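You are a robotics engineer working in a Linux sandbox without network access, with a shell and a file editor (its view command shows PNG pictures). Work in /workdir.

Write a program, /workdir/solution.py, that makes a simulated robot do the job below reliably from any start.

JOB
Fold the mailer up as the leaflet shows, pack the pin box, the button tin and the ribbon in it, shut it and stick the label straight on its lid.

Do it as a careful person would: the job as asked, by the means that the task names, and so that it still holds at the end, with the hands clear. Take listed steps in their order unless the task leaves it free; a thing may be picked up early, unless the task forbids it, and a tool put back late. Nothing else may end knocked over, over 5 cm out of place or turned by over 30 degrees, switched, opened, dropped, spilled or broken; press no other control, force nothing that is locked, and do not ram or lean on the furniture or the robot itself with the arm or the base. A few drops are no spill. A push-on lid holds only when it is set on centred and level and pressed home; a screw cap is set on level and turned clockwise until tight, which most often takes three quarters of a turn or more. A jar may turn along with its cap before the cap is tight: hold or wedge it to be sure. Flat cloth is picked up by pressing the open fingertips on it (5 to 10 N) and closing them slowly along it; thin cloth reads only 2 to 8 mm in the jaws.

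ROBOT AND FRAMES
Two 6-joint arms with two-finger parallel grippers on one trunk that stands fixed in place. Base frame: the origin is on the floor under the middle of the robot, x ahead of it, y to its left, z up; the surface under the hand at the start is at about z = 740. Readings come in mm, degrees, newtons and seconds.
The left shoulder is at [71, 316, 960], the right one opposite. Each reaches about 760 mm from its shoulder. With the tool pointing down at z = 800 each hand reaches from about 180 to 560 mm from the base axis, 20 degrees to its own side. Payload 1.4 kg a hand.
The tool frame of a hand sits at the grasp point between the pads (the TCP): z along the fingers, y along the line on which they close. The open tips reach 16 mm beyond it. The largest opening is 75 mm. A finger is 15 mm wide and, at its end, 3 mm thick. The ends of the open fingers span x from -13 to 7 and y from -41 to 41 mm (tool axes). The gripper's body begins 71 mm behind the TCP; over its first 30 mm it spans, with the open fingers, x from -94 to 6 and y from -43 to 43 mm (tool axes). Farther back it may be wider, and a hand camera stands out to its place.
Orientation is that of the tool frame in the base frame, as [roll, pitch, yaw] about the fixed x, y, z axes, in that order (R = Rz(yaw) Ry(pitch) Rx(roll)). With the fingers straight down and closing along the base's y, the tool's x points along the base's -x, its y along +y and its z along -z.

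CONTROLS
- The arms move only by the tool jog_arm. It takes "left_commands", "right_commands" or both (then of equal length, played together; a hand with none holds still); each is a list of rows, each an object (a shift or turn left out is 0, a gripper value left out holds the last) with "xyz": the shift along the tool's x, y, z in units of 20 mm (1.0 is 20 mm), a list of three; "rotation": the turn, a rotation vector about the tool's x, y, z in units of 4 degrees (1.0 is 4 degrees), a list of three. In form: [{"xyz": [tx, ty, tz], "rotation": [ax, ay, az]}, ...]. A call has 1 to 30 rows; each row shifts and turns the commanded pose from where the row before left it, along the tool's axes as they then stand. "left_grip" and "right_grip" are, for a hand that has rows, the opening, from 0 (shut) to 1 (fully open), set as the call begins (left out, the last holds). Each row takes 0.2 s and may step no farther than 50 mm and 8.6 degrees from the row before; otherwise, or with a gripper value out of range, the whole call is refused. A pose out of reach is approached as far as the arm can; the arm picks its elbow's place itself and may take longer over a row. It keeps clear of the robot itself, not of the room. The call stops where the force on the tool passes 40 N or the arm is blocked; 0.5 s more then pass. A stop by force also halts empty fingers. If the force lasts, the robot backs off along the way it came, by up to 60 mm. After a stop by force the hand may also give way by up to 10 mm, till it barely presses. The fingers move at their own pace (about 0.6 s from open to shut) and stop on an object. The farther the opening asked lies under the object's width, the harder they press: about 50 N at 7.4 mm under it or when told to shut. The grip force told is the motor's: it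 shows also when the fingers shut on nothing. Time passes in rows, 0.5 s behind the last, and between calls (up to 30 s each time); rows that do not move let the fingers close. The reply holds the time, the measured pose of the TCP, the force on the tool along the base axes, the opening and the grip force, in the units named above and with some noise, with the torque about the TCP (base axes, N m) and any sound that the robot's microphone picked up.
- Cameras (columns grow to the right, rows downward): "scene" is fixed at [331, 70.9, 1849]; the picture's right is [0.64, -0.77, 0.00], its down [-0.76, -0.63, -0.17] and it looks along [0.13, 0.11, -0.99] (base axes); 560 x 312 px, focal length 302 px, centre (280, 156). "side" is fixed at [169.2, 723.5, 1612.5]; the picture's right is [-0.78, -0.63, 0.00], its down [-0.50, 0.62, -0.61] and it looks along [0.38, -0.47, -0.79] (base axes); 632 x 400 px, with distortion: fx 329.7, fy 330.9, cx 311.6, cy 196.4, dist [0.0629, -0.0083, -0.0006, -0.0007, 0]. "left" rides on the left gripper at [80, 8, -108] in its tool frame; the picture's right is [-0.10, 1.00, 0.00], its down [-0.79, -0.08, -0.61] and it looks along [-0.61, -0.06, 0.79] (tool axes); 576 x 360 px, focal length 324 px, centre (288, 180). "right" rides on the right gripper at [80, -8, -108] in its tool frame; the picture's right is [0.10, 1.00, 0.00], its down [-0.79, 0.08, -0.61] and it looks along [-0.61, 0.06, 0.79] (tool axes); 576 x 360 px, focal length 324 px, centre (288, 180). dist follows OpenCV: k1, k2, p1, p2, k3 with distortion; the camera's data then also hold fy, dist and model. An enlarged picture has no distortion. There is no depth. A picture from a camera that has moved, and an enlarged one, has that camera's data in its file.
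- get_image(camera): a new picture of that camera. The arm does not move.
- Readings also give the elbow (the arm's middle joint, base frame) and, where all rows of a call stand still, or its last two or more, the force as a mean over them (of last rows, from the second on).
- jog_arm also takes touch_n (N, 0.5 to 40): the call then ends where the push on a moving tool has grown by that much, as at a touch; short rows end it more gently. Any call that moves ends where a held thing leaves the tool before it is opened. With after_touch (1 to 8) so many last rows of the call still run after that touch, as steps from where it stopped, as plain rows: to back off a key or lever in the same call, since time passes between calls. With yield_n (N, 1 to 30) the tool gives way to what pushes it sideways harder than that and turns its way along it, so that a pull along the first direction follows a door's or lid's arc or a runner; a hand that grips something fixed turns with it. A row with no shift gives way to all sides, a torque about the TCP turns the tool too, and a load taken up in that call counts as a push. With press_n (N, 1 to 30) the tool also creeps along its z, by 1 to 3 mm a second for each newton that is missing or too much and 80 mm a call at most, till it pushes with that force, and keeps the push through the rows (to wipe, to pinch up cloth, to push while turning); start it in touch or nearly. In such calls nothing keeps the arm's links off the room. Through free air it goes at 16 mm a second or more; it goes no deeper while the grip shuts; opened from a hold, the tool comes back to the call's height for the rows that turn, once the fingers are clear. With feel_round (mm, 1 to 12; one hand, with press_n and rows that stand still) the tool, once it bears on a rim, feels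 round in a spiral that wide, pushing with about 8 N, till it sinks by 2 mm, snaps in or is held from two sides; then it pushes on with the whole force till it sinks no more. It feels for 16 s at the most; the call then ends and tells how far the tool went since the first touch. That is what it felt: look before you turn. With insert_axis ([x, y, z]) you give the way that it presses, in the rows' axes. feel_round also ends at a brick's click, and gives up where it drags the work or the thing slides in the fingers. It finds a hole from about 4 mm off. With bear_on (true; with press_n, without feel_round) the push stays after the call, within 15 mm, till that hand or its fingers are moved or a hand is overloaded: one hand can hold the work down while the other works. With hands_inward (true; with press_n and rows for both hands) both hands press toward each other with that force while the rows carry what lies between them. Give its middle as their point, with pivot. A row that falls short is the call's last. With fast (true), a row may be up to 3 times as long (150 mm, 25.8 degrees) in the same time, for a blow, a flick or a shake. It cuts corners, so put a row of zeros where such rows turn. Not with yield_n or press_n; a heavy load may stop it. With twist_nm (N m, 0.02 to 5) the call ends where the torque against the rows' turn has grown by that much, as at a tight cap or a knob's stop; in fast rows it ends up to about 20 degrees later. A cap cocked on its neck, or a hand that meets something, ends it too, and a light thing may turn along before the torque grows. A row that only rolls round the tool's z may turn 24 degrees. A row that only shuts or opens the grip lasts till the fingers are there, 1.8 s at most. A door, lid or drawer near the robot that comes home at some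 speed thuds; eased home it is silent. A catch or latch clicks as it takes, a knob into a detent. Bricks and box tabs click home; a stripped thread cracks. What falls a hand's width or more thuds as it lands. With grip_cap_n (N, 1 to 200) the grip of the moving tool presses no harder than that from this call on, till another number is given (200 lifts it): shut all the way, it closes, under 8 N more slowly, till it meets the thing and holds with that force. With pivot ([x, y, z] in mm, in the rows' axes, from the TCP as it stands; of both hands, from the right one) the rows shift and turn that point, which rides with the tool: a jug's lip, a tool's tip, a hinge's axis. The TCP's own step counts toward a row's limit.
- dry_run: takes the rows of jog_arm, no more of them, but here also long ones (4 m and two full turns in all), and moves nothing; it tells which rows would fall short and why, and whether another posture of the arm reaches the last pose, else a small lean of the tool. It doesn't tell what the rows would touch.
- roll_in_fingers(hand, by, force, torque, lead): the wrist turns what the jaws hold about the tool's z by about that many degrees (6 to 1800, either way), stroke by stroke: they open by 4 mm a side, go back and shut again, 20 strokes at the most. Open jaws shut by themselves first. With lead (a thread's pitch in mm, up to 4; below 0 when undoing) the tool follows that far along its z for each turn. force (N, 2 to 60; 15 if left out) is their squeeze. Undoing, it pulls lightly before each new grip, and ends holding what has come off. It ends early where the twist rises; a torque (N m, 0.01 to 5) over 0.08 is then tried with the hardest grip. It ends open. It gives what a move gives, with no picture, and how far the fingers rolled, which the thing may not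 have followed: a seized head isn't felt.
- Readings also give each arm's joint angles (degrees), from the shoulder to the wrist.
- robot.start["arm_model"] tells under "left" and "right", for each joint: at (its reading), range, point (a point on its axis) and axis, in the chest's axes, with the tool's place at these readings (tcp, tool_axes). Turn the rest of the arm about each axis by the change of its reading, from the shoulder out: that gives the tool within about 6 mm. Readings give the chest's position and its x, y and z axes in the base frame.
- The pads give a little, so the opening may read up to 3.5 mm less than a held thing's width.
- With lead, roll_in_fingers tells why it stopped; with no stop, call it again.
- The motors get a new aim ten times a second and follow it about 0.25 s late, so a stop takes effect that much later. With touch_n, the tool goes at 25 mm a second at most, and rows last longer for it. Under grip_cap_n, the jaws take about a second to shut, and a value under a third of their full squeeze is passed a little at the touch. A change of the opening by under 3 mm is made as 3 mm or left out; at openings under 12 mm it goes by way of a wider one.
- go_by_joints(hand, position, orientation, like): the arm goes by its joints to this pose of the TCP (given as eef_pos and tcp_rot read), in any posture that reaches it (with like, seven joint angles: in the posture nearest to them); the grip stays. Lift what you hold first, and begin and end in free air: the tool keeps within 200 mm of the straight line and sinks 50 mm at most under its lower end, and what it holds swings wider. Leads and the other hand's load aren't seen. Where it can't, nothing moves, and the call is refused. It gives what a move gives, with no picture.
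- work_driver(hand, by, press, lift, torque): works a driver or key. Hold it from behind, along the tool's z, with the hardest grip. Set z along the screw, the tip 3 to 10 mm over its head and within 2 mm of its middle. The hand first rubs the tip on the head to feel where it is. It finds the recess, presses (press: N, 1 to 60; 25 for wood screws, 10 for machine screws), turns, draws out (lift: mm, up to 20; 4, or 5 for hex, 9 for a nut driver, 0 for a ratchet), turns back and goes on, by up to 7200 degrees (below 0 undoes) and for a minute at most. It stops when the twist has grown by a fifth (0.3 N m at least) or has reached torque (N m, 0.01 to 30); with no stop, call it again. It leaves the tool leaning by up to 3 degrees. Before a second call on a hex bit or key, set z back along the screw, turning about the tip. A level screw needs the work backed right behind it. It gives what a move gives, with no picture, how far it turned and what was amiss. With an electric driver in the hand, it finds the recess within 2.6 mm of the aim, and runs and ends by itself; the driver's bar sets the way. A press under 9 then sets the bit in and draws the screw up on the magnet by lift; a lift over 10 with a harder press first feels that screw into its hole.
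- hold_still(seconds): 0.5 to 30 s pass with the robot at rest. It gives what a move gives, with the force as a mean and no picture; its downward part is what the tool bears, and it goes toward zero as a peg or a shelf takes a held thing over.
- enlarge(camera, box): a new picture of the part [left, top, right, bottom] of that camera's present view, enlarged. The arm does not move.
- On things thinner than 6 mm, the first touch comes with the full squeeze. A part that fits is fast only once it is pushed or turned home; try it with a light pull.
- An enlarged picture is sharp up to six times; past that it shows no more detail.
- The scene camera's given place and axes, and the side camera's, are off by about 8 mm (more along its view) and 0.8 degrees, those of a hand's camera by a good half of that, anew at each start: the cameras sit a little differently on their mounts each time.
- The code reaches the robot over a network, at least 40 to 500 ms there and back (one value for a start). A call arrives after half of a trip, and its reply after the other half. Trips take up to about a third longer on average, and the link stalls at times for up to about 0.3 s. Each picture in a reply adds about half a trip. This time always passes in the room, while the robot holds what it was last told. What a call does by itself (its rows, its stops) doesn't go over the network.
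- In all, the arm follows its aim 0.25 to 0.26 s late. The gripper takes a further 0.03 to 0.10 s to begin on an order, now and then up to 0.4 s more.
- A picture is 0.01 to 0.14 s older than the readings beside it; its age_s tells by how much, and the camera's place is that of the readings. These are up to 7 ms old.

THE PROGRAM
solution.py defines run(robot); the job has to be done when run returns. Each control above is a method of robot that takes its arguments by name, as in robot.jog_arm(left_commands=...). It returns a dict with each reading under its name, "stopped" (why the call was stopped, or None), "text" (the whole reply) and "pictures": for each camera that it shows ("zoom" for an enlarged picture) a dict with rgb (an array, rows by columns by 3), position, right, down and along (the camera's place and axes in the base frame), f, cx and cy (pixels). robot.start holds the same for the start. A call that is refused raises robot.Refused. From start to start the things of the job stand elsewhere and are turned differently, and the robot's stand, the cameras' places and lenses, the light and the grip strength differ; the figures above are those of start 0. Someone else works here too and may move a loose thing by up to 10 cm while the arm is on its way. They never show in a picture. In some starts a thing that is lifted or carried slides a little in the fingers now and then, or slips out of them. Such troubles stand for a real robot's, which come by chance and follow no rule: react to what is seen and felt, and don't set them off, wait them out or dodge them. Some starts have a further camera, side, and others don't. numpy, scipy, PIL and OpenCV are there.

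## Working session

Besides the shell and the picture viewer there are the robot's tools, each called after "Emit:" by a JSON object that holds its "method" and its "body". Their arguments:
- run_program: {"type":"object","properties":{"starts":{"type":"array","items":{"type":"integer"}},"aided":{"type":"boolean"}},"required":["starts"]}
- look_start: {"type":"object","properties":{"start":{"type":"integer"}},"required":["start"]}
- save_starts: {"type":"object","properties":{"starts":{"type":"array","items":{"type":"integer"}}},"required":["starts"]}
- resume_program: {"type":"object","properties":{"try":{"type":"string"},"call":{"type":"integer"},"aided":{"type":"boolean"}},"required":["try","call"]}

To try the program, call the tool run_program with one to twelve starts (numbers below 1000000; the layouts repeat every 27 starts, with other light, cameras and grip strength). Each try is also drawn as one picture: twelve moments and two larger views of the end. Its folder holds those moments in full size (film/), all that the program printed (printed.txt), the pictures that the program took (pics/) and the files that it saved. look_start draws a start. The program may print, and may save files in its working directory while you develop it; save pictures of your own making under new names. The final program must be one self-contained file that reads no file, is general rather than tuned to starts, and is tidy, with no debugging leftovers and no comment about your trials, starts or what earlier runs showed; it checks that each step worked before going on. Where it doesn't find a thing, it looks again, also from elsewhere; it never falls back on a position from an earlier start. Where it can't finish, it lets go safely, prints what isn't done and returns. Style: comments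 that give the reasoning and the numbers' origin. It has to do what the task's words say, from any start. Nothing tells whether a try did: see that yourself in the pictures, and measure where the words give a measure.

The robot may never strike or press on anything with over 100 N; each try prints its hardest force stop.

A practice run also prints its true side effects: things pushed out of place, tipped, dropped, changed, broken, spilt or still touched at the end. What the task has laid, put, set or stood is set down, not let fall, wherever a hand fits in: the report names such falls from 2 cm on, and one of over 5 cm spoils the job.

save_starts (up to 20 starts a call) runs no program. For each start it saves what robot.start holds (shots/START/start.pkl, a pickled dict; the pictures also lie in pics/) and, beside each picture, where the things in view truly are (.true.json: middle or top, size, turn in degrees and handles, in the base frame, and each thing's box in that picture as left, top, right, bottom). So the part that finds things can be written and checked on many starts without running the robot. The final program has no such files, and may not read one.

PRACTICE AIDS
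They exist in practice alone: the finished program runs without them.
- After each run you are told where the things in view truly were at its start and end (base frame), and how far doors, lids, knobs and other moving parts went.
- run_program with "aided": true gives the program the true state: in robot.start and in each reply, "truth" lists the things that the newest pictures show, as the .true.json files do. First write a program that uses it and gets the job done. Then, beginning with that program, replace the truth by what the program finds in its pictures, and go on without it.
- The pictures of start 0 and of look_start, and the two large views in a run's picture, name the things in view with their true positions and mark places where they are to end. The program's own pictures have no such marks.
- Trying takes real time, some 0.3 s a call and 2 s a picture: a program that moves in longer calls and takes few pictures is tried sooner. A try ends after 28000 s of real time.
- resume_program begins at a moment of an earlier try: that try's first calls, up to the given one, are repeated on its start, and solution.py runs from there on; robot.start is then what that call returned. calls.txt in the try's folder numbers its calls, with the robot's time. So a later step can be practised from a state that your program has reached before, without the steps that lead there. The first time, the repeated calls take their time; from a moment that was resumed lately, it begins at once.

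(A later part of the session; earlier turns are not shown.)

```bash
cd /workdir && sed -n 25,45p dry.py; CAL=1 timeout 500 python3 dry.py 3 7; head -5 /tmp/dry/3.txt
```

```text
    b.wall=min(next(y for y in range(-900, 0, 10) if y >= b.wall or b.on_top(450, y) and b.on_top(550, y)), b.where('feeder')[1,3]-210)
    b.rest(*b.body.arms)
    if os.environ.get('CAL'):
        for arm in b.body.arms:
            for q in view_postures(b,arm): b.travel(arm,q,75)
            b.rest(arm)
        list(b.viewpoints())
    b.ground=TABLE; b.table=cv2.convexHull(np.float32(np.vstack([b.table[:,0]]+[t.points[t.points[:,2]<TABLE+15,:2] for t in b.things.values()])))
def see(b,cams,loose=(),others=()):
    if 'lid' in loose and 'back wall' in loose:
        b.mailer=Mailer(b.mailer.M@pose(np.r_[rng.normal(size=2)*8,0],turn(Z,rng.normal()*5)),b.mailer.angles)
    if len(cams)>2: print('  <>',b.mailer.M[:2,3].round(),round(heading(b.mailer.M[:,0])),compare(b.mailer,b.mailer).split('|')[1][:50])
    return 0,1
Bench.see=see
_go=Bench.go
def go(b,s,*keys,**k): b.body.robot.r.w=keys[0].width-1; return _go(b,s,*keys,**k)
Bench.go=go
Bench.inspect=lambda b,name,cam,T,*a,**k: T
def find_label(b,likely): return b.standing('label',likely)
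def peek(*a,**k): pass
to_log=lpeek=checkpoint=peek; RESUME=None; STOP=int(os.environ['STOP']) if 'STOP' in os.environ else None
7: 140s calls 520 sim 1172s moves 6 tries 24 troubles 0 staged 0 
3: 163s calls 581 sim 1285s moves 10 tries 25 troubles 0 staged 0 
== fold up the back wall #0 call 33 real 5 cpu 5
  * 39.5 left -1 {deg: 53, tilt: 8} 
  <> [329. 153.] -74  lbe=20
== fold up the back wall #1 call 44 real 13 cpu 13
  here 29.9 free 21.8 best 21.3 after 1
```

Emit:
{"method": "run_program", "body": {"starts": [308,309,313,323,305,311,314,318,319,320,344,348], "aided": true}}

```text
start 308: the program ran to its end; ended at 2132 s after 1141 calls; force stops 0; side effects: none; picture: runs/093_start308/film.png
truly, at the start (base frame, mm): mailer middle [420.0, 94.0, 741.0], turned -68.0 degrees; pin box middle [541.0, 493.0, 756.0], turned -27.0 degrees; mailer inside top [423.0, 95.0, 743.0], turned -68.0 degrees; button tin middle [499.0, 427.0, 756.0], turned -45.0 degrees; ribbon middle [583.0, 558.0, 756.0], turned -13.0 degrees; label middle [607.0, -64.0, 815.0], turned -55.0 degrees; mailer right inner wall middle [490.0, -83.0, 741.0], turned to -0.0 degrees (shut 90.0, open 0.0); mailer right front ear middle [388.0, -38.0, 741.0], turned to -0.0 degrees (shut 90.0, open 0.0); parts board middle [541.0, 493.0, 744.0], turned -33.0 degrees; mailer right wall top middle [478.0, -53.0, 741.0], turned to -0.0 degrees (shut 90.0, open 0.0); mailer left inner wall middle [349.0, 271.0, 741.0], turned to -0.0 degrees (shut 90.0, open 0.0); mailer right outer wall middle [465.0, -21.0, 741.0], turned to -0.0 degrees (shut 90.0, open 0.0); mailer left wall top middle [361.0, 241.0, 741.0], turned to -0.0 degrees (shut 90.0, open 0.0)
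truly, at the end (base frame, mm): mailer middle [444.0, 76.0, 741.0], turned -91.0 degrees; pin box middle [445.0, 23.0, 751.0], turned -7.0 degrees; mailer inside top [448.0, 76.0, 743.0], turned -91.0 degrees; button tin middle [460.0, 77.0, 751.0], turned 27.0 degrees; ribbon middle [437.0, 121.0, 751.0], turned 6.0 degrees; label middle [443.0, 76.0, 802.0], turned -91.0 degrees; mailer right wall top middle [442.0, -14.0, 802.0], turned to 93.6 degrees (shut 90.0, open 0.0); mailer left wall top middle [446.0, 166.0, 803.0], turned to 80.2 degrees (shut 90.0, open 0.0); mailer right front ear middle [414.0, -14.0, 771.0], turned to 89.4 degrees (shut 90.0, open 0.0); mailer right outer wall middle [442.0, -18.0, 772.0], turned to 89.6 degrees (shut 90.0, open 0.0); mailer left front ear middle [418.0, 166.0, 771.0], turned to 89.4 degrees (shut 90.0, open 0.0); parts board middle [541.0, 493.0, 744.0], turned -33.0 degrees; mailer right inner wall middle [442.0, -11.0, 772.0], turned to 85.7 degrees (shut 90.0, open 0.0); mailer left outer wall middle [446.0, 169.0, 772.0], turned to 89.6 degrees (shut 90.0, open 0.0); mailer right lid wing middle [444.0, -4.0, 778.0], turned to 95.0 degrees (shut 90.0, open 0.0); mailer left inner wall middle [446.0, 162.0, 774.0], turned to 99.0 degrees (shut 90.0, open 0.0)
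truly, parts that move: mailer right inner wall turns from 90 (shut) to 0 (open) degrees: -0 at the start, -0.7 to 134.2 on the way, 85.7 at the end; mailer right front ear turns from 90 (shut) to 0 (open) degrees: -0 at the start, -25.1 to 145.7 on the way, 89.4 at the end; mailer right wall top turns from 90 (shut) to 0 (open) degrees: -0 at the start, -0.6 to 94.9 on the way, 93.6 at the end; mailer left inner wall turns from 90 (shut) to 0 (open) degrees: -0 at the start, -0.1 to 139.6 on the way, 99 at the end; mailer right outer wall turns from 90 (shut) to 0 (open) degrees: -0 at the start, -0.1 to 90.5 on the way, 89.6 at the end; mailer left wall top turns from 90 (shut) to 0 (open) degrees: -0 at the start, -0.9 to 80.5 on the way, 80.2 at the end; mailer left outer wall turns from 90 (shut) to 0 (open) degrees: -0 at the start, -0.1 to 90.4 on the way, 89.6 at the end; mailer left back ear turns from 90 (shut) to 0 (open) degrees: 0 at the start, -45.5 to 145.2 on the way, 89.4 at the end
Done: the mailer is folded, packed, shut and labelled.

start 309: the program ran to its end; ended at 1300 s after 741 calls; force stops 3, the hardest at 40 N; side effects: none; picture: runs/093_start309/film.png
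truly, at the start (base frame, mm): mailer middle [306.0, -122.0, 741.0], turned -88.0 degrees; pin box middle [607.0, 114.0, 756.0], turned -78.0 degrees; mailer inside top [310.0, -122.0, 743.0], turned -88.0 degrees; button tin middle [529.0, 106.0, 756.0], turned -96.0 degrees; ribbon middle [684.0, 121.0, 756.0], turned -64.0 degrees; label middle [393.0, -500.0, 815.0], turned -84.0 degrees; mailer right outer wall middle [312.0, -246.0, 741.0], turned to -0.0 degrees (shut 90.0, open 0.0); mailer right back ear middle [389.0, -229.0, 741.0], turned to 0.0 degrees (shut 90.0, open 0.0); mailer right wall top middle [313.0, -279.0, 741.0], turned to -0.0 degrees (shut 90.0, open 0.0); mailer back wall middle [386.0, -118.0, 741.0], turned to -0.0 degrees (shut 90.0, open 0.0); mailer right front ear middle [233.0, -236.0, 741.0], turned to -0.0 degrees (shut 90.0, open 0.0); mailer right inner wall middle [314.0, -312.0, 741.0], turned to -0.0 degrees (shut 90.0, open 0.0); mailer right lid wing middle [468.0, -219.0, 741.0], turned to 0.0 degrees (shut 90.0, open 0.0); mailer front wall middle [227.0, -125.0, 741.0], turned to 0.0 degrees (shut 90.0, open 0.0); mailer lid middle [464.0, -115.0, 741.0], turned to -0.0 degrees (shut 90.0, open 0.0); mailer left back ear middle [379.0, -7.0, 741.0], turned to 0.0 degrees (shut 90.0, open 0.0)
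truly, at the end (base frame, mm): mailer middle [424.0, -89.0, 741.0], turned -92.0 degrees; pin box middle [607.0, 114.0, 756.0], turned -78.0 degrees; mailer inside top [428.0, -89.0, 743.0], turned -92.0 degrees; button tin middle [529.0, 106.0, 756.0], turned -96.0 degrees; ribbon middle [684.0, 121.0, 756.0], turned -64.0 degrees; label middle [396.0, -500.0, 815.0], turned -86.0 degrees; label feeder middle [438.0, -497.0, 777.0], turned -86.0 degrees; mailer right inner wall middle [419.0, -278.0, 750.0], turned to 17.3 degrees (shut 90.0, open 0.0); mailer right lid wing middle [486.0, -195.0, 849.0], turned to 0.6 degrees (shut 90.0, open 0.0); mailer right wall top middle [420.0, -246.0, 742.0], turned to -1.4 degrees (shut 90.0, open 0.0); mailer right front ear middle [387.0, -179.0, 774.0], turned to 86.1 degrees (shut 90.0, open 0.0); mailer right outer wall middle [421.0, -213.0, 742.0], turned to 0.1 degrees (shut 90.0, open 0.0); mailer left inner wall middle [428.0, 60.0, 819.0], turned to 22.8 degrees (shut 90.0, open 0.0); mailer right back ear middle [454.0, -181.0, 773.0], turned to 85.0 degrees (shut 90.0, open 0.0); mailer tuck flap middle [499.0, -91.0, 922.0], turned to 0.3 degrees (shut 90.0, open 0.0); mailer left wall top middle [428.0, 48.0, 789.0], turned to 1.2 degrees (shut 90.0, open 0.0)
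truly, parts that move: mailer right outer wall turns from 90 (shut) to 0 (open) degrees: -0 at the start, -0.1 to 9.1 on the way, 0.1 at the end; mailer right back ear turns from 90 (shut) to 0 (open) degrees: 0 at the start, -42.9 to 143.6 on the way, 85 at the end; mailer right wall top turns from 90 (shut) to 0 (open) degrees: -0 at the start, -1.6 to 1 on the way, -1.4 at the end; mailer back wall turns from 90 (shut) to 0 (open) degrees: -0 at the start, -0 to 148.9 on the way, 81.4 at the end; mailer right front ear turns from 90 (shut) to 0 (open) degrees: -0 at the start, -0 to 146.6 on the way, 86.1 at the end; mailer right inner wall turns from 90 (shut) to 0 (open) degrees: -0 at the start, -0 to 51 on the way, 17.3 at the end; mailer right lid wing turns from 90 (shut) to 0 (open) degrees: 0 at the start, 0 to 5.3 on the way, 0.6 at the end; mailer front wall turns from 90 (shut) to 0 (open) degrees: 0 at the start, 0 to 132.2 on the way, 77.5 at the end
Stopped: could not raise the right side (an arm was stopped on its way).

start 313: the program ran to its end; ended at 2961 s after 1580 calls; force stops 0; side effects: none; picture: runs/093_start313/film.png
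truly, at the start (base frame, mm): mailer middle [300.0, 124.0, 741.0], turned -87.0 degrees; pin box middle [498.0, 426.0, 756.0], turned 108.0 degrees; mailer inside top [304.0, 124.0, 743.0], turned -87.0 degrees; button tin middle [574.0, 443.0, 756.0], turned 90.0 degrees; ribbon middle [422.0, 410.0, 756.0], turned 122.0 degrees; label middle [448.0, -204.0, 815.0], turned -91.0 degrees; mailer left inner wall middle [291.0, 315.0, 741.0], turned to -0.0 degrees (shut 90.0, open 0.0); mailer left wall top middle [292.0, 282.0, 741.0], turned to -0.0 degrees (shut 90.0, open 0.0); mailer right outer wall middle [307.0, 0.0, 741.0], turned to -0.0 degrees (shut 90.0, open 0.0); mailer left outer wall middle [294.0, 248.0, 741.0], turned to -0.0 degrees (shut 90.0, open 0.0); mailer right front ear middle [228.0, 9.0, 741.0], turned to -0.0 degrees (shut 90.0, open 0.0); mailer right wall top middle [309.0, -34.0, 741.0], turned to -0.0 degrees (shut 90.0, open 0.0); mailer left back ear middle [373.0, 239.0, 741.0], turned to 0.0 degrees (shut 90.0, open 0.0); mailer right back ear middle [384.0, 17.0, 741.0], turned to 0.0 degrees (shut 90.0, open 0.0); mailer front wall middle [221.0, 120.0, 741.0], turned to 0.0 degrees (shut 90.0, open 0.0); mailer right inner wall middle [310.0, -66.0, 741.0], turned to -0.0 degrees (shut 90.0, open 0.0)
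truly, at the end (base frame, mm): mailer middle [437.0, 148.0, 741.0], turned -83.0 degrees; pin box middle [440.0, 97.0, 751.0], turned -178.0 degrees; mailer inside top [441.0, 148.0, 743.0], turned -83.0 degrees; button tin middle [455.0, 151.0, 751.0], turned 155.0 degrees; ribbon middle [419.0, 192.0, 751.0], turned -156.0 degrees; label middle [435.0, 146.0, 802.0], turned -83.0 degrees; label feeder middle [491.0, -205.0, 777.0], turned -91.0 degrees; mailer left wall top middle [427.0, 237.0, 803.0], turned to 80.8 degrees (shut 90.0, open 0.0); parts board middle [498.0, 426.0, 744.0], turned 102.0 degrees; mailer left front ear middle [399.0, 234.0, 771.0], turned to 89.4 degrees (shut 90.0, open 0.0); mailer left outer wall middle [426.0, 241.0, 772.0], turned to 89.6 degrees (shut 90.0, open 0.0); mailer left inner wall middle [427.0, 234.0, 774.0], turned to 98.4 degrees (shut 90.0, open 0.0); mailer left lid wing middle [430.0, 225.0, 778.0], turned to 100.8 degrees (shut 90.0, open 0.0); mailer left back ear middle [454.0, 240.0, 770.0], turned to 89.4 degrees (shut 90.0, open 0.0); mailer lid middle [437.0, 148.0, 800.0], turned to 91.5 degrees (shut 90.0, open 0.0); mailer front wall middle [388.0, 142.0, 772.0], turned to 89.2 degrees (shut 90.0, open 0.0)
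truly, parts that move: mailer left inner wall turns from 90 (shut) to 0 (open) degrees: -0 at the start, -0 to 134.6 on the way, 98.4 at the end; mailer left wall top turns from 90 (shut) to 0 (open) degrees: -0 at the start, -0 to 82.4 on the way, 80.8 at the end; mailer right outer wall turns from 90 (shut) to 0 (open) degrees: -0 at the start, -0.1 to 90.6 on the way, 89.5 at the end; mailer left outer wall turns from 90 (shut) to 0 (open) degrees: -0 at the start, -0.1 to 90.5 on the way, 89.6 at the end; mailer right front ear turns from 90 (shut) to 0 (open) degrees: -0 at the start, -0 to 140.7 on the way, 89.4 at the end; mailer right wall top turns from 90 (shut) to 0 (open) degrees: -0 at the start, -0.3 to 89.8 on the way, 88.6 at the end; mailer left back ear turns from 90 (shut) to 0 (open) degrees: 0 at the start, -47.6 to 145.4 on the way, 89.4 at the end; mailer right back ear turns from 90 (shut) to 0 (open) degrees: 0 at the start, -11.7 to 144.8 on the way, 89.4 at the end
Done: the mailer is folded, packed, shut and labelled.

start 323: the program ran to its end; ended at 2429 s after 1310 calls; force stops 0; side effects: none; picture: runs/093_start323/film.png
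truly, at the start (base frame, mm): mailer middle [271.0, -105.0, 741.0], turned -96.0 degrees; pin box middle [510.0, 151.0, 756.0], turned 166.0 degrees; mailer inside top [275.0, -106.0, 743.0], turned -96.0 degrees; button tin middle [537.0, 224.0, 756.0], turned 148.0 degrees; ribbon middle [483.0, 78.0, 756.0], turned 180.0 degrees; label middle [378.0, -409.0, 815.0], turned -104.0 degrees; mailer back wall middle [350.0, -113.0, 741.0], turned to -0.0 degrees (shut 90.0, open 0.0); mailer right outer wall middle [258.0, -229.0, 741.0], turned to -0.0 degrees (shut 90.0, open 0.0); mailer right back ear middle [337.0, -224.0, 741.0], turned to 0.0 degrees (shut 90.0, open 0.0); mailer front wall middle [192.0, -97.0, 741.0], turned to 0.0 degrees (shut 90.0, open 0.0); mailer right wall top middle [255.0, -262.0, 741.0], turned to -0.0 degrees (shut 90.0, open 0.0); mailer right front ear middle [182.0, -208.0, 741.0], turned to -0.0 degrees (shut 90.0, open 0.0); mailer lid middle [427.0, -121.0, 741.0], turned to -0.0 degrees (shut 90.0, open 0.0); mailer right lid wing middle [417.0, -225.0, 741.0], turned to 0.0 degrees (shut 90.0, open 0.0); mailer right inner wall middle [251.0, -295.0, 741.0], turned to -0.0 degrees (shut 90.0, open 0.0); mailer left back ear middle [360.0, -3.0, 741.0], turned to 0.0 degrees (shut 90.0, open 0.0)
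truly, at the end (base frame, mm): mailer middle [334.0, 193.0, 741.0], turned -66.0 degrees; pin box middle [351.0, 146.0, 751.0], turned -159.0 degrees; mailer inside top [338.0, 194.0, 743.0], turned -66.0 degrees; button tin middle [355.0, 202.0, 751.0], turned -98.0 degrees; ribbon middle [311.0, 232.0, 751.0], turned -49.0 degrees; label middle [334.0, 189.0, 802.0], turned -66.0 degrees; mailer left wall top middle [298.0, 275.0, 803.0], turned to 88.4 degrees (shut 90.0, open 0.0); mailer left back ear middle [323.0, 286.0, 770.0], turned to 89.4 degrees (shut 90.0, open 0.0); mailer left outer wall middle [296.0, 278.0, 772.0], turned to 89.5 degrees (shut 90.0, open 0.0); mailer left lid wing middle [303.0, 268.0, 778.0], turned to 91.8 degrees (shut 90.0, open 0.0); mailer left inner wall middle [299.0, 272.0, 773.0], turned to 90.9 degrees (shut 90.0, open 0.0); mailer left front ear middle [272.0, 264.0, 771.0], turned to 89.4 degrees (shut 90.0, open 0.0); mailer lid middle [334.0, 193.0, 800.0], turned to 91.5 degrees (shut 90.0, open 0.0); mailer back wall middle [378.0, 212.0, 772.0], turned to 91.3 degrees (shut 90.0, open 0.0); mailer tuck flap middle [292.0, 174.0, 771.0], turned to 88.1 degrees (shut 90.0, open 0.0); mailer front wall middle [289.0, 173.0, 772.0], turned to 89.2 degrees (shut 90.0, open 0.0)
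truly, parts that move: mailer back wall turns from 90 (shut) to 0 (open) degrees: -0 at the start, -0 to 149.3 on the way, 91.3 at the end; mailer right outer wall turns from 90 (shut) to 0 (open) degrees: -0 at the start, -0.1 to 90.5 on the way, 89.6 at the end; mailer right back ear turns from 90 (shut) to 0 (open) degrees: 0 at the start, -16.5 to 143.3 on the way, 89.4 at the end; mailer front wall turns from 90 (shut) to 0 (open) degrees: 0 at the start, 0 to 123.8 on the way, 89.2 at the end; mailer right wall top turns from 90 (shut) to 0 (open) degrees: -0 at the start, -0 to 82.7 on the way, 82.5 at the end; mailer right front ear turns from 90 (shut) to 0 (open) degrees: -0 at the start, -16.6 to 147.3 on the way, 89.4 at the end; mailer lid turns from 90 (shut) to 0 (open) degrees: -0 at the start, -22.8 to 91.5 on the way, 91.5 at the end; mailer right lid wing turns from 90 (shut) to 0 (open) degrees: 0 at the start, 0 to 156.6 on the way, 92.9 at the end
Done: the mailer is folded, packed, shut and labelled.

start 305: the program ran to its end; ended at 1846 s after 1123 calls; force stops 0; side effects: none; picture: runs/093_start305/film.png
truly, at the start (base frame, mm): mailer middle [356.0, 19.0, 741.0], turned -120.0 degrees; pin box middle [529.0, 301.0, 756.0], turned 80.0 degrees; mailer inside top [359.0, 17.0, 743.0], turned -120.0 degrees; button tin middle [604.0, 280.0, 756.0], turned 62.0 degrees; ribbon middle [454.0, 323.0, 756.0], turned 94.0 degrees; label middle [413.0, -328.0, 815.0], turned -117.0 degrees; mailer right outer wall middle [293.0, -88.0, 741.0], turned to -0.0 degrees (shut 90.0, open 0.0); mailer right wall top middle [276.0, -117.0, 741.0], turned to 0.0 degrees (shut 90.0, open 0.0); mailer right back ear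 middle [367.0, -116.0, 741.0], turned to 0.0 degrees (shut 90.0, open 0.0); mailer left front ear middle [345.0, 155.0, 741.0], turned to -0.0 degrees (shut 90.0, open 0.0); mailer right inner wall middle [260.0, -145.0, 741.0], turned to 0.0 degrees (shut 90.0, open 0.0); mailer right front ear middle [232.0, -37.0, 741.0], turned to -0.0 degrees (shut 90.0, open 0.0); mailer back wall middle [425.0, -21.0, 741.0], turned to 0.0 degrees (shut 90.0, open 0.0); mailer right lid wing middle [439.0, -150.0, 741.0], turned to 0.0 degrees (shut 90.0, open 0.0); mailer left wall top middle [435.0, 156.0, 741.0], turned to -0.0 degrees (shut 90.0, open 0.0); mailer left inner wall middle [452.0, 184.0, 741.0], turned to -0.0 degrees (shut 90.0, open 0.0)
truly, at the end (base frame, mm): mailer middle [424.0, 145.0, 741.0], turned -85.0 degrees; pin box middle [422.0, 95.0, 751.0], turned 180.0 degrees; mailer inside top [428.0, 145.0, 743.0], turned -85.0 degrees; button tin middle [443.0, 148.0, 751.0], turned 139.0 degrees; ribbon middle [410.0, 188.0, 751.0], turned 179.0 degrees; label middle [425.0, 144.0, 802.0], turned -84.0 degrees; mailer left wall top middle [416.0, 235.0, 803.0], turned to 80.1 degrees (shut 90.0, open 0.0); label feeder middle [451.0, -348.0, 777.0], turned -117.0 degrees; mailer left front ear middle [388.0, 232.0, 771.0], turned to 89.4 degrees (shut 90.0, open 0.0); mailer left outer wall middle [416.0, 238.0, 772.0], turned to 89.6 degrees (shut 90.0, open 0.0); mailer left inner wall middle [417.0, 231.0, 774.0], turned to 99.2 degrees (shut 90.0, open 0.0); mailer left lid wing middle [419.0, 226.0, 778.0], turned to 93.7 degrees (shut 90.0, open 0.0); mailer left back ear middle [443.0, 237.0, 770.0], turned to 89.4 degrees (shut 90.0, open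 0.0); parts board middle [529.0, 301.0, 744.0], turned 74.0 degrees; mailer lid middle [424.0, 145.0, 800.0], turned to 91.5 degrees (shut 90.0, open 0.0); mailer front wall middle [375.0, 141.0, 772.0], turned to 89.2 degrees (shut 90.0, open 0.0)
truly, parts that move: mailer right outer wall turns from 90 (shut) to 0 (open) degrees: -0 at the start, -3.2 to 90.5 on the way, 89.6 at the end; mailer right wall top turns from 90 (shut) to 0 (open) degrees: 0 at the start, -0.3 to 93.7 on the way, 93.7 at the end; mailer right back ear turns from 90 (shut) to 0 (open) degrees: 0 at the start, -47.1 to 146.6 on the way, 89.4 at the end; mailer left front ear turns from 90 (shut) to 0 (open) degrees: -0 at the start, -1.2 to 140.4 on the way, 89.4 at the end; mailer right inner wall turns from 90 (shut) to 0 (open) degrees: 0 at the start, -0.4 to 109.8 on the way, 85.6 at the end; mailer right front ear turns from 90 (shut) to 0 (open) degrees: -0 at the start, -27.5 to 151.6 on the way, 89.4 at the end; mailer back wall turns from 90 (shut) to 0 (open) degrees: 0 at the start, 0 to 148.9 on the way, 91.3 at the end; mailer right lid wing turns from 90 (shut) to 0 (open) degrees: 0 at the start, -1.2 to 161 on the way, 95.4 at the end
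Done: the mailer is folded, packed, shut and labelled.

start 311: the program ran to its end; ended at 2128 s after 1068 calls; force stops 0; side effects: none; picture: runs/093_start311/film.png
truly, at the start (base frame, mm): mailer middle [390.0, 88.0, 741.0], turned -99.0 degrees; pin box middle [473.0, 448.0, 756.0], turned -130.0 degrees; mailer inside top [394.0, 88.0, 743.0], turned -99.0 degrees; button tin middle [419.0, 504.0, 756.0], turned -148.0 degrees; ribbon middle [527.0, 391.0, 756.0], turned -116.0 degrees; label middle [628.0, -244.0, 815.0], turned -65.0 degrees; mailer right front ear middle [296.0, -10.0, 741.0], turned to -0.0 degrees (shut 90.0, open 0.0); mailer front wall middle [312.0, 100.0, 741.0], turned to 0.0 degrees (shut 90.0, open 0.0); mailer left front ear middle [330.0, 210.0, 741.0], turned to -0.0 degrees (shut 90.0, open 0.0); mailer left inner wall middle [419.0, 277.0, 741.0], turned to -0.0 degrees (shut 90.0, open 0.0); mailer left wall top middle [414.0, 245.0, 741.0], turned to -0.0 degrees (shut 90.0, open 0.0); mailer right outer wall middle [372.0, -34.0, 741.0], turned to -0.0 degrees (shut 90.0, open 0.0); mailer right wall top middle [367.0, -68.0, 741.0], turned to -0.0 degrees (shut 90.0, open 0.0); mailer left outer wall middle [409.0, 211.0, 741.0], turned to -0.0 degrees (shut 90.0, open 0.0); mailer right inner wall middle [362.0, -100.0, 741.0], turned to -0.0 degrees (shut 90.0, open 0.0); mailer right back ear middle [451.0, -33.0, 741.0], turned to 0.0 degrees (shut 90.0, open 0.0)
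truly, at the end (base frame, mm): mailer middle [421.0, 23.0, 741.0], turned -83.0 degrees; pin box middle [430.0, -29.0, 751.0], turned -179.0 degrees; mailer inside top [424.0, 24.0, 743.0], turned -83.0 degrees; button tin middle [436.0, 29.0, 751.0], turned -83.0 degrees; ribbon middle [403.0, 70.0, 751.0], turned -37.0 degrees; label middle [418.0, 24.0, 802.0], turned -83.0 degrees; mailer right wall top middle [432.0, -66.0, 802.0], turned to 93.1 degrees (shut 90.0, open 0.0); mailer right front ear middle [404.0, -69.0, 771.0], turned to 89.4 degrees (shut 90.0, open 0.0); mailer right outer wall middle [432.0, -69.0, 772.0], turned to 89.6 degrees (shut 90.0, open 0.0); parts board middle [473.0, 448.0, 744.0], turned -136.0 degrees; mailer right lid wing middle [432.0, -57.0, 778.0], turned to 92.7 degrees (shut 90.0, open 0.0); mailer right inner wall middle [431.0, -62.0, 772.0], turned to 86.2 degrees (shut 90.0, open 0.0); mailer right back ear middle [458.0, -63.0, 770.0], turned to 89.4 degrees (shut 90.0, open 0.0); mailer left wall top middle [409.0, 113.0, 803.0], turned to 80.2 degrees (shut 90.0, open 0.0); mailer lid middle [421.0, 24.0, 800.0], turned to 91.5 degrees (shut 90.0, open 0.0); mailer front wall middle [371.0, 17.0, 772.0], turned to 89.2 degrees (shut 90.0, open 0.0)
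truly, parts that move: mailer right front ear turns from 90 (shut) to 0 (open) degrees: -0 at the start, -0 to 145.9 on the way, 89.4 at the end; mailer front wall turns from 90 (shut) to 0 (open) degrees: 0 at the start, 0 to 131 on the way, 89.2 at the end; mailer left front ear turns from 90 (shut) to 0 (open) degrees: -0 at the start, -16.5 to 142.2 on the way, 89.4 at the end; mailer left inner wall turns from 90 (shut) to 0 (open) degrees: -0 at the start, -0.1 to 130.7 on the way, 99 at the end; mailer left wall top turns from 90 (shut) to 0 (open) degrees: -0 at the start, -0.1 to 81.1 on the way, 80.2 at the end; mailer right outer wall turns from 90 (shut) to 0 (open) degrees: -0 at the start, -0.1 to 90.5 on the way, 89.6 at the end; mailer right wall top turns from 90 (shut) to 0 (open) degrees: -0 at the start, -0.1 to 93.8 on the way, 93.1 at the end; mailer left outer wall turns from 90 (shut) to 0 (open) degrees: -0 at the start, -0.1 to 90.4 on the way, 89.6 at the end
Done: the mailer is folded, packed, shut and labelled.

start 314: the program ran to its end; ended at 2487 s after 1299 calls; force stops 0; side effects: none; picture: runs/093_start314/film.png
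truly, at the start (base frame, mm): mailer middle [478.0, -97.0, 741.0], turned -44.0 degrees; pin box middle [571.0, 300.0, 756.0], turned 54.0 degrees; mailer inside top [481.0, -94.0, 743.0], turned -44.0 degrees; button tin middle [629.0, 248.0, 756.0], turned 36.0 degrees; ribbon middle [513.0, 352.0, 756.0], turned 68.0 degrees; label middle [577.0, -338.0, 815.0], turned -120.0 degrees; mailer right front ear middle [504.0, -230.0, 741.0], turned to -0.0 degrees (shut 90.0, open 0.0); mailer front wall middle [423.0, -154.0, 741.0], turned to 0.0 degrees (shut 90.0, open 0.0); label feeder middle [614.0, -360.0, 777.0], turned -120.0 degrees; parts board middle [571.0, 300.0, 744.0], turned 48.0 degrees; mailer left front ear middle [344.0, -75.0, 741.0], turned to -0.0 degrees (shut 90.0, open 0.0)
truly, at the end (base frame, mm): mailer middle [464.0, 78.0, 741.0], turned -82.0 degrees; pin box middle [464.0, 27.0, 751.0], turned 3.0 degrees; mailer inside top [468.0, 79.0, 743.0], turned -82.0 degrees; button tin middle [479.0, 83.0, 751.0], turned 102.0 degrees; ribbon middle [445.0, 124.0, 751.0], turned 166.0 degrees; label middle [464.0, 77.0, 802.0], turned -82.0 degrees; mailer left wall top middle [451.0, 167.0, 803.0], turned to 81.3 degrees (shut 90.0, open 0.0); mailer left front ear middle [423.0, 163.0, 771.0], turned to 89.4 degrees (shut 90.0, open 0.0); label feeder middle [614.0, -359.0, 777.0], turned -120.0 degrees; mailer left outer wall middle [450.0, 171.0, 772.0], turned to 89.6 degrees (shut 90.0, open 0.0); mailer left inner wall middle [451.0, 164.0, 774.0], turned to 97.9 degrees (shut 90.0, open 0.0); mailer left lid wing middle [454.0, 157.0, 778.0], turned to 95.6 degrees (shut 90.0, open 0.0); mailer left back ear middle [478.0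, 171.0, 770.0], turned to 89.4 degrees (shut 90.0, open 0.0); parts board middle [571.0, 300.0, 744.0], turned 48.0 degrees; mailer right wall top middle [477.0, -11.0, 802.0], turned to 91.7 degrees (shut 90.0, open 0.0); mailer right front ear middle [449.0, -15.0, 771.0], turned to 89.4 degrees (shut 90.0, open 0.0)
truly, parts that move: mailer right front ear turns from 90 (shut) to 0 (open) degrees: -0 at the start, -29 to 140.2 on the way, 89.4 at the end; mailer front wall turns from 90 (shut) to 0 (open) degrees: 0 at the start, 0 to 132.1 on the way, 89.2 at the end; mailer left front ear turns from 90 (shut) to 0 (open) degrees: -0 at the start, -0 to 149.7 on the way, 89.4 at the end; mailer left inner wall turns from 90 (shut) to 0 (open) degrees: -0 at the start, -0 to 138.9 on the way, 97.9 at the end; mailer left lid wing turns from 90 (shut) to 0 (open) degrees: 0 at the start, 0 to 160.2 on the way, 95.6 at the end; mailer left back ear turns from 90 (shut) to 0 (open) degrees: 0 at the start, -47.2 to 148.2 on the way, 89.4 at the end; mailer left wall top turns from 90 (shut) to 0 (open) degrees: -0 at the start, -0.2 to 81.6 on the way, 81.3 at the end; mailer left outer wall turns from 90 (shut) to 0 (open) degrees: -0 at the start, -0.1 to 90.5 on the way, 89.6 at the end
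Done: the mailer is folded, packed, shut and labelled.

start 318: the program ran to its end; ended at 2286 s after 1132 calls; force stops 0; side effects: none; picture: runs/093_start318/film.png
truly, at the start (base frame, mm): mailer middle [339.0, -5.0, 741.0], turned -98.0 degrees; pin box middle [589.0, 304.0, 756.0], turned 171.0 degrees; mailer inside top [343.0, -6.0, 743.0], turned -98.0 degrees; button tin middle [609.0, 380.0, 756.0], turned 153.0 degrees; ribbon middle [569.0, 229.0, 756.0], turned -175.0 degrees; label middle [474.0, -345.0, 815.0], turned -128.0 degrees; mailer right front ear middle [247.0, -105.0, 741.0], turned to -0.0 degrees (shut 90.0, open 0.0); mailer right outer wall middle [322.0, -128.0, 741.0], turned to -0.0 degrees (shut 90.0, open 0.0); mailer front wall middle [261.0, 5.0, 741.0], turned to 0.0 degrees (shut 90.0, open 0.0); mailer right wall top middle [318.0, -162.0, 741.0], turned to -0.0 degrees (shut 90.0, open 0.0); mailer right inner wall middle [313.0, -194.0, 741.0], turned to -0.0 degrees (shut 90.0, open 0.0); mailer right back ear middle [401.0, -126.0, 741.0], turned to 0.0 degrees (shut 90.0, open 0.0); mailer back wall middle [418.0, -16.0, 741.0], turned to -0.0 degrees (shut 90.0, open 0.0); mailer left front ear middle [277.0, 115.0, 741.0], turned to -0.0 degrees (shut 90.0, open 0.0); mailer left outer wall middle [357.0, 117.0, 741.0], turned to -0.0 degrees (shut 90.0, open 0.0); mailer right lid wing middle [481.0, -130.0, 741.0], turned to 0.0 degrees (shut 90.0, open 0.0)
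truly, at the end (base frame, mm): mailer middle [404.0, 6.0, 741.0], turned -104.0 degrees; pin box middle [390.0, -42.0, 751.0], turned 160.0 degrees; mailer inside top [408.0, 5.0, 743.0], turned -104.0 degrees; button tin middle [418.0, 6.0, 751.0], turned -165.0 degrees; ribbon middle [402.0, 56.0, 751.0], turned -96.0 degrees; label middle [403.0, 3.0, 802.0], turned -104.0 degrees; label feeder middle [507.0, -372.0, 777.0], turned -128.0 degrees; mailer left wall top middle [425.0, 94.0, 802.0], turned to 91.1 degrees (shut 90.0, open 0.0); mailer right wall top middle [383.0, -82.0, 803.0], turned to 86.0 degrees (shut 90.0, open 0.0); mailer left front ear middle [397.0, 100.0, 771.0], turned to 89.4 degrees (shut 90.0, open 0.0); mailer left outer wall middle [425.0, 97.0, 772.0], turned to 89.5 degrees (shut 90.0, open 0.0); mailer right outer wall middle [382.0, -85.0, 772.0], turned to 89.6 degrees (shut 90.0, open 0.0); mailer left inner wall middle [424.0, 90.0, 773.0], turned to 88.2 degrees (shut 90.0, open 0.0); mailer left lid wing middle [424.0, 84.0, 778.0], turned to 94.4 degrees (shut 90.0, open 0.0); mailer right front ear middle [355.0, -75.0, 771.0], turned to 89.4 degrees (shut 90.0, open 0.0); mailer right inner wall middle [383.0, -78.0, 773.0], turned to 93.3 degrees (shut 90.0, open 0.0)
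truly, parts that move: mailer right front ear turns from 90 (shut) to 0 (open) degrees: -0 at the start, -40.9 to 150.1 on the way, 89.4 at the end; mailer right outer wall turns from 90 (shut) to 0 (open) degrees: -0 at the start, -0.1 to 90.4 on the way, 89.6 at the end; mailer front wall turns from 90 (shut) to 0 (open) degrees: 0 at the start, 0 to 137.7 on the way, 89.2 at the end; mailer right wall top turns from 90 (shut) to 0 (open) degrees: -0 at the start, -0.7 to 87.8 on the way, 86 at the end; mailer right inner wall turns from 90 (shut) to 0 (open) degrees: -0 at the start, -0 to 113.8 on the way, 93.3 at the end; mailer right back ear turns from 90 (shut) to 0 (open) degrees: 0 at the start, -49.4 to 139.9 on the way, 89.4 at the end; mailer back wall turns from 90 (shut) to 0 (open) degrees: -0 at the start, -0.2 to 149.8 on the way, 91.3 at the end; mailer left front ear turns from 90 (shut) to 0 (open) degrees: -0 at the start, -0 to 149.5 on the way, 89.4 at the end
Done: the mailer is folded, packed, shut and labelled.

start 319: the program ran to its end; ended at 2463 s after 1233 calls; force stops 0; side effects: none; picture: runs/093_start319/film.png
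truly, at the start (base frame, mm): mailer middle [450.0, -38.0, 741.0], turned -134.0 degrees; pin box middle [692.0, 272.0, 756.0], turned -124.0 degrees; mailer inside top [453.0, -41.0, 743.0], turned -134.0 degrees; button tin middle [632.0, 323.0, 756.0], turned -142.0 degrees; ribbon middle [751.0, 222.0, 756.0], turned -110.0 degrees; label middle [464.0, -360.0, 815.0], turned -112.0 degrees; mailer right wall top middle [339.0, -151.0, 741.0], turned to -0.0 degrees (shut 90.0, open 0.0); mailer right outer wall middle [363.0, -127.0, 741.0], turned to -0.0 degrees (shut 90.0, open 0.0); mailer right front ear middle [316.0, -63.0, 741.0], turned to -0.0 degrees (shut 90.0, open 0.0); mailer right inner wall middle [316.0, -174.0, 741.0], turned to -0.0 degrees (shut 90.0, open 0.0); mailer right back ear middle [427.0, -172.0, 741.0], turned to 0.0 degrees (shut 90.0, open 0.0); mailer front wall middle [393.0, 17.0, 741.0], turned to 0.0 degrees (shut 90.0, open 0.0); mailer back wall middle [507.0, -94.0, 741.0], turned to -0.0 degrees (shut 90.0, open 0.0); mailer right lid wing middle [489.0, -223.0, 741.0], turned to 0.0 degrees (shut 90.0, open 0.0); mailer lid middle [562.0, -148.0, 741.0], turned to -0.0 degrees (shut 90.0, open 0.0); mailer left front ear middle [472.0, 96.0, 741.0], turned to -0.0 degrees (shut 90.0, open 0.0)
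truly, at the end (base frame, mm): mailer middle [451.0, 125.0, 741.0], turned -87.0 degrees; pin box middle [449.0, 73.0, 751.0], turned 179.0 degrees; mailer inside top [455.0, 125.0, 743.0], turned -87.0 degrees; button tin middle [465.0, 127.0, 751.0], turned -82.0 degrees; ribbon middle [751.0, 222.0, 756.0], turned -110.0 degrees; label middle [464.0, -360.0, 815.0], turned -112.0 degrees; mailer left lid wing middle [495.0, 232.0, 850.0], turned to 0.0 degrees (shut 90.0, open 0.0); label feeder middle [504.0, -376.0, 777.0], turned -112.0 degrees; mailer left wall top middle [446.0, 215.0, 803.0], turned to 81.0 degrees (shut 90.0, open 0.0); mailer left front ear middle [418.0, 214.0, 771.0], turned to 89.4 degrees (shut 90.0, open 0.0); mailer left outer wall middle [446.0, 218.0, 772.0], turned to 89.6 degrees (shut 90.0, open 0.0); mailer left inner wall middle [446.0, 211.0, 774.0], turned to 98.3 degrees (shut 90.0, open 0.0); mailer left back ear middle [474.0, 217.0, 771.0], turned to 89.4 degrees (shut 90.0, open 0.0); mailer tuck flap middle [501.0, 128.0, 924.0], turned to 0.0 degrees (shut 90.0, open 0.0); mailer lid middle [501.0, 128.0, 850.0], turned to 0.1 degrees (shut 90.0, open 0.0); mailer front wall middle [402.0, 122.0, 772.0], turned to 89.7 degrees (shut 90.0, open 0.0)
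truly, parts that move: mailer right wall top turns from 90 (shut) to 0 (open) degrees: -0 at the start, -0 to 79.5 on the way, 78.5 at the end; mailer right outer wall turns from 90 (shut) to 0 (open) degrees: -0 at the start, -0.1 to 90.5 on the way, 89.6 at the end; mailer right front ear turns from 90 (shut) to 0 (open) degrees: -0 at the start, -33.4 to 144.6 on the way, 89.4 at the end; mailer right inner wall turns from 90 (shut) to 0 (open) degrees: -0 at the start, -0 to 138 on the way, 100.7 at the end; mailer right back ear turns from 90 (shut) to 0 (open) degrees: 0 at the start, -50.2 to 144.9 on the way, 89.4 at the end; mailer front wall turns from 90 (shut) to 0 (open) degrees: 0 at the start, 0 to 137.3 on the way, 89.7 at the end; mailer back wall turns from 90 (shut) to 0 (open) degrees: -0 at the start, -0 to 152.1 on the way, 89.4 at the end; mailer right lid wing turns from 90 (shut) to 0 (open) degrees: 0 at the start, -1.5 to 0.1 on the way, -1.2 at the end
Stopped: could not pack the ribbon (the ribbon was moved).

start 320: the program ran to its end; ended at 2506 s after 1211 calls; force stops 0; side effects: none; picture: runs/093_start320/film.png
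truly, at the start (base frame, mm): mailer middle [416.0, 38.0, 741.0], turned -100.0 degrees; pin box middle [428.0, 415.0, 756.0], turned 110.0 degrees; mailer inside top [420.0, 37.0, 743.0], turned -100.0 degrees; button tin middle [503.0, 434.0, 756.0], turned 92.0 degrees; ribbon middle [352.0, 397.0, 756.0], turned 124.0 degrees; label middle [557.0, -227.0, 815.0], turned -108.0 degrees; mailer right inner wall middle [383.0, -150.0, 741.0], turned to -0.0 degrees (shut 90.0, open 0.0); parts board middle [428.0, 415.0, 744.0], turned 104.0 degrees; mailer right wall top middle [389.0, -117.0, 741.0], turned to -0.0 degrees (shut 90.0, open 0.0); label feeder middle [598.0, -240.0, 777.0], turned -108.0 degrees; mailer right outer wall middle [395.0, -84.0, 741.0], turned to -0.0 degrees (shut 90.0, open 0.0); mailer right front ear middle [320.0, -58.0, 741.0], turned to -0.0 degrees (shut 90.0, open 0.0); mailer right back ear middle [474.0, -85.0, 741.0], turned to 0.0 degrees (shut 90.0, open 0.0); mailer right lid wing middle [553.0, -91.0, 741.0], turned to 0.0 degrees (shut 90.0, open 0.0)
truly, at the end (base frame, mm): mailer middle [433.0, -6.0, 741.0], turned -95.0 degrees; pin box middle [422.0, -54.0, 751.0], turned -9.0 degrees; mailer inside top [437.0, -6.0, 743.0], turned -95.0 degrees; button tin middle [450.0, -5.0, 751.0], turned 159.0 degrees; ribbon middle [426.0, 42.0, 751.0], turned -167.0 degrees; label middle [432.0, -6.0, 802.0], turned -95.0 degrees; mailer right wall top middle [425.0, -96.0, 802.0], turned to 90.5 degrees (shut 90.0, open 0.0); mailer right outer wall middle [425.0, -99.0, 772.0], turned to 89.5 degrees (shut 90.0, open 0.0); mailer right front ear middle [397.0, -93.0, 771.0], turned to 89.4 degrees (shut 90.0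, open 0.0); mailer right inner wall middle [426.0, -92.0, 773.0], turned to 88.8 degrees (shut 90.0, open 0.0); mailer right lid wing middle [428.0, -86.0, 778.0], turned to 94.8 degrees (shut 90.0, open 0.0); mailer right back ear middle [452.0, -98.0, 770.0], turned to 89.4 degrees (shut 90.0, open 0.0); parts board middle [428.0, 415.0, 744.0], turned 104.0 degrees; label feeder middle [598.0, -240.0, 777.0], turned -108.0 degrees; mailer lid middle [433.0, -6.0, 800.0], turned to 91.5 degrees (shut 90.0, open 0.0); mailer front wall middle [384.0, -2.0, 772.0], turned to 89.2 degrees (shut 90.0, open 0.0)
truly, parts that move: mailer right inner wall turns from 90 (shut) to 0 (open) degrees: -0 at the start, -0.2 to 120.1 on the way, 88.8 at the end; mailer right wall top turns from 90 (shut) to 0 (open) degrees: -0 at the start, -0.8 to 90.6 on the way, 90.5 at the end; mailer right outer wall turns from 90 (shut) to 0 (open) degrees: -0 at the start, -0.1 to 90.4 on the way, 89.5 at the end; mailer right front ear turns from 90 (shut) to 0 (open) degrees: -0 at the start, -3.3 to 145.1 on the way, 89.4 at the end; mailer right back ear turns from 90 (shut) to 0 (open) degrees: 0 at the start, -22.9 to 147.8 on the way, 89.4 at the end; mailer right lid wing turns from 90 (shut) to 0 (open) degrees: 0 at the start, 0 to 159.4 on the way, 94.8 at the end; mailer left inner wall turns from 90 (shut) to 0 (open) degrees: -0 at the start, -0 to 137.2 on the way, 88.7 at the end; mailer left front ear turns from 90 (shut) to 0 (open) degrees: -0 at the start, -0 to 150.8 on the way, 89.4 at the end
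Done: the mailer is folded, packed, shut and labelled.

start 344: the program ran to its end; ended at 932 s after 487 calls; force stops 0; side effects: none; picture: runs/093_start344/film.png
truly, at the start (base frame, mm): mailer middle [258.0, 156.0, 741.0], turned -104.0 degrees; pin box middle [458.0, 446.0, 756.0], turned 62.0 degrees; mailer inside top [262.0, 155.0, 743.0], turned -104.0 degrees; button tin middle [523.0, 403.0, 756.0], turned 44.0 degrees; ribbon middle [393.0, 489.0, 756.0], turned 76.0 degrees; label middle [415.0, -150.0, 815.0], turned -85.0 degrees; mailer right back ear middle [307.0, 29.0, 741.0], turned to 0.0 degrees (shut 90.0, open 0.0); mailer right outer wall middle [228.0, 36.0, 741.0], turned to -0.0 degrees (shut 90.0, open 0.0); mailer right wall top middle [220.0, 3.0, 741.0], turned to -0.0 degrees (shut 90.0, open 0.0); mailer left inner wall middle [304.0, 341.0, 741.0], turned to -0.0 degrees (shut 90.0, open 0.0); mailer left wall top middle [296.0, 309.0, 741.0], turned to -0.0 degrees (shut 90.0, open 0.0); mailer right inner wall middle [212.0, -29.0, 741.0], turned to -0.0 degrees (shut 90.0, open 0.0); mailer left front ear middle [210.0, 283.0, 741.0], turned to -0.0 degrees (shut 90.0, open 0.0); mailer left outer wall middle [288.0, 277.0, 741.0], turned to -0.0 degrees (shut 90.0, open 0.0); mailer right lid wing middle [385.0, 17.0, 741.0], turned to 0.0 degrees (shut 90.0, open 0.0); mailer right front ear middle [155.0, 67.0, 741.0], turned to -0.0 degrees (shut 90.0, open 0.0)
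truly, at the end (base frame, mm): mailer middle [307.0, 236.0, 741.0], turned -122.0 degrees; pin box middle [458.0, 446.0, 756.0], turned 62.0 degrees; mailer inside top [310.0, 234.0, 743.0], turned -122.0 degrees; button tin middle [523.0, 403.0, 756.0], turned 44.0 degrees; ribbon middle [394.0, 483.0, 756.0], turned 77.0 degrees; label middle [415.0, -150.0, 815.0], turned -85.0 degrees; mailer left lid wing middle [404.0, 298.0, 850.0], turned to 8.6 degrees (shut 90.0, open 0.0); mailer left front ear middle [320.0, 359.0, 770.0], turned to 3.1 degrees (shut 90.0, open 0.0); mailer tuck flap middle [355.0, 207.0, 924.0], turned to -0.1 degrees (shut 90.0, open 0.0); mailer left inner wall middle [406.0, 396.0, 754.0], turned to 22.9 degrees (shut 90.0, open 0.0); mailer lid middle [352.0, 208.0, 850.0], turned to -0.9 degrees (shut 90.0, open 0.0); mailer front wall middle [261.0, 265.0, 771.0], turned to 80.5 degrees (shut 90.0, open 0.0); mailer left outer wall middle [372.0, 342.0, 742.0], turned to 0.6 degrees (shut 90.0, open 0.0); mailer left wall top middle [390.0, 371.0, 742.0], turned to 0.0 degrees (shut 90.0, open 0.0); mailer left back ear middle [410.0, 303.0, 770.0], turned to -7.1 degrees (shut 90.0, open 0.0); parts board middle [458.0, 446.0, 744.0], turned 56.0 degrees
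truly, parts that move: mailer right back ear turns from 90 (shut) to 0 (open) degrees: 0 at the start, -7.8 to 0.1 on the way, -1.4 at the end; mailer right outer wall turns from 90 (shut) to 0 (open) degrees: -0 at the start, -0.1 to -0 on the way, -0 at the end; mailer right wall top turns from 90 (shut) to 0 (open) degrees: -0 at the start, -0 to 1.9 on the way, 0.3 at the end; mailer left inner wall turns from 90 (shut) to 0 (open) degrees: -0 at the start, -0 to 51.6 on the way, 22.9 at the end; mailer left wall top turns from 90 (shut) to 0 (open) degrees: -0 at the start, -0 to 7.9 on the way, 0 at the end; mailer right inner wall turns from 90 (shut) to 0 (open) degrees: -0 at the start, -0 to 43.3 on the way, 17.3 at the end; mailer left front ear turns from 90 (shut) to 0 (open) degrees: -0 at the start, -30.7 to 30 on the way, 3.1 at the end; mailer left outer wall turns from 90 (shut) to 0 (open) degrees: -0 at the start, -0.1 to 3.2 on the way, 0.6 at the end
Stopped: could not fold in the left front ear (no hand has room to move the mailer).

start 348: the program ran to its end; ended at 1832 s after 943 calls; force stops 1, the hardest at 40 N; side effects: none; picture: runs/093_start348/film.png
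truly, at the start (base frame, mm): mailer middle [293.0, 13.0, 741.0], turned -67.0 degrees; pin box middle [345.0, 350.0, 756.0], turned -89.0 degrees; mailer inside top [297.0, 14.0, 743.0], turned -67.0 degrees; button tin middle [267.0, 356.0, 756.0], turned -107.0 degrees; ribbon middle [422.0, 343.0, 756.0], turned -75.0 degrees; label middle [438.0, -186.0, 815.0], turned -95.0 degrees; parts board middle [345.0, 350.0, 744.0], turned -95.0 degrees; mailer front wall middle [221.0, -18.0, 741.0], turned to 0.0 degrees (shut 90.0, open 0.0); mailer right front ear middle [265.0, -120.0, 741.0], turned to -0.0 degrees (shut 90.0, open 0.0); mailer right outer wall middle [342.0, -102.0, 741.0], turned to -0.0 degrees (shut 90.0, open 0.0); mailer left inner wall middle [219.0, 188.0, 741.0], turned to -0.0 degrees (shut 90.0, open 0.0); mailer left lid wing middle [398.0, 170.0, 741.0], turned to 0.0 degrees (shut 90.0, open 0.0); mailer back wall middle [367.0, 44.0, 741.0], turned to -0.0 degrees (shut 90.0, open 0.0); mailer left back ear middle [322.0, 146.0, 741.0], turned to 0.0 degrees (shut 90.0, open 0.0); mailer right wall top middle [355.0, -133.0, 741.0], turned to -0.0 degrees (shut 90.0, open 0.0); mailer left wall top middle [232.0, 158.0, 741.0], turned to -0.0 degrees (shut 90.0, open 0.0)
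truly, at the end (base frame, mm): mailer middle [420.0, 118.0, 741.0], turned -114.0 degrees; pin box middle [345.0, 350.0, 756.0], turned -89.0 degrees; mailer inside top [424.0, 116.0, 743.0], turned -114.0 degrees; button tin middle [267.0, 356.0, 756.0], turned -107.0 degrees; ribbon middle [422.0, 343.0, 756.0], turned -75.0 degrees; label middle [437.0, -187.0, 815.0], turned -94.0 degrees; mailer right inner wall middle [344.0, -55.0, 751.0], turned to 19.9 degrees (shut 90.0, open 0.0); mailer right wall top middle [357.0, -27.0, 742.0], turned to -0.6 degrees (shut 90.0, open 0.0); mailer left inner wall middle [480.0, 253.0, 820.0], turned to 21.3 degrees (shut 90.0, open 0.0); mailer left front ear middle [424.0, 216.0, 775.0], turned to 86.5 degrees (shut 90.0, open 0.0); mailer right outer wall middle [370.0, 4.0, 742.0], turned to 0.1 degrees (shut 90.0, open 0.0); mailer left wall top middle [475.0, 242.0, 790.0], turned to 1.2 degrees (shut 90.0, open 0.0); mailer left lid wing middle [522.0, 187.0, 848.0], turned to 0.1 degrees (shut 90.0, open 0.0); mailer left outer wall middle [466.0, 222.0, 764.0], turned to 48.5 degrees (shut 90.0, open 0.0); mailer right front ear middle [349.0, 47.0, 775.0], turned to 80.0 degrees (shut 90.0, open 0.0); mailer left back ear middle [487.0, 189.0, 773.0], turned to 84.3 degrees (shut 90.0, open 0.0)
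truly, parts that move: mailer front wall turns from 90 (shut) to 0 (open) degrees: 0 at the start, 0 to 125 on the way, 73.2 at the end; mailer right front ear turns from 90 (shut) to 0 (open) degrees: -0 at the start, -0 to 143 on the way, 80 at the end; mailer right outer wall turns from 90 (shut) to 0 (open) degrees: -0 at the start, -0.1 to 1.9 on the way, 0.1 at the end; mailer left inner wall turns from 90 (shut) to 0 (open) degrees: -0 at the start, -0 to 48.9 on the way, 21.3 at the end; mailer left lid wing turns from 90 (shut) to 0 (open) degrees: 0 at the start, 0 to 0.1 on the way, 0.1 at the end; mailer back wall turns from 90 (shut) to 0 (open) degrees: -0 at the start, -0 to 153.8 on the way, 81.1 at the end; mailer left back ear turns from 90 (shut) to 0 (open) degrees: 0 at the start, -51.3 to 142.3 on the way, 84.3 at the end; mailer right wall top turns from 90 (shut) to 0 (open) degrees: -0 at the start, -0.6 to 0.3 on the way, -0.6 at the end
Stopped: an arm was stopped on its way.
```

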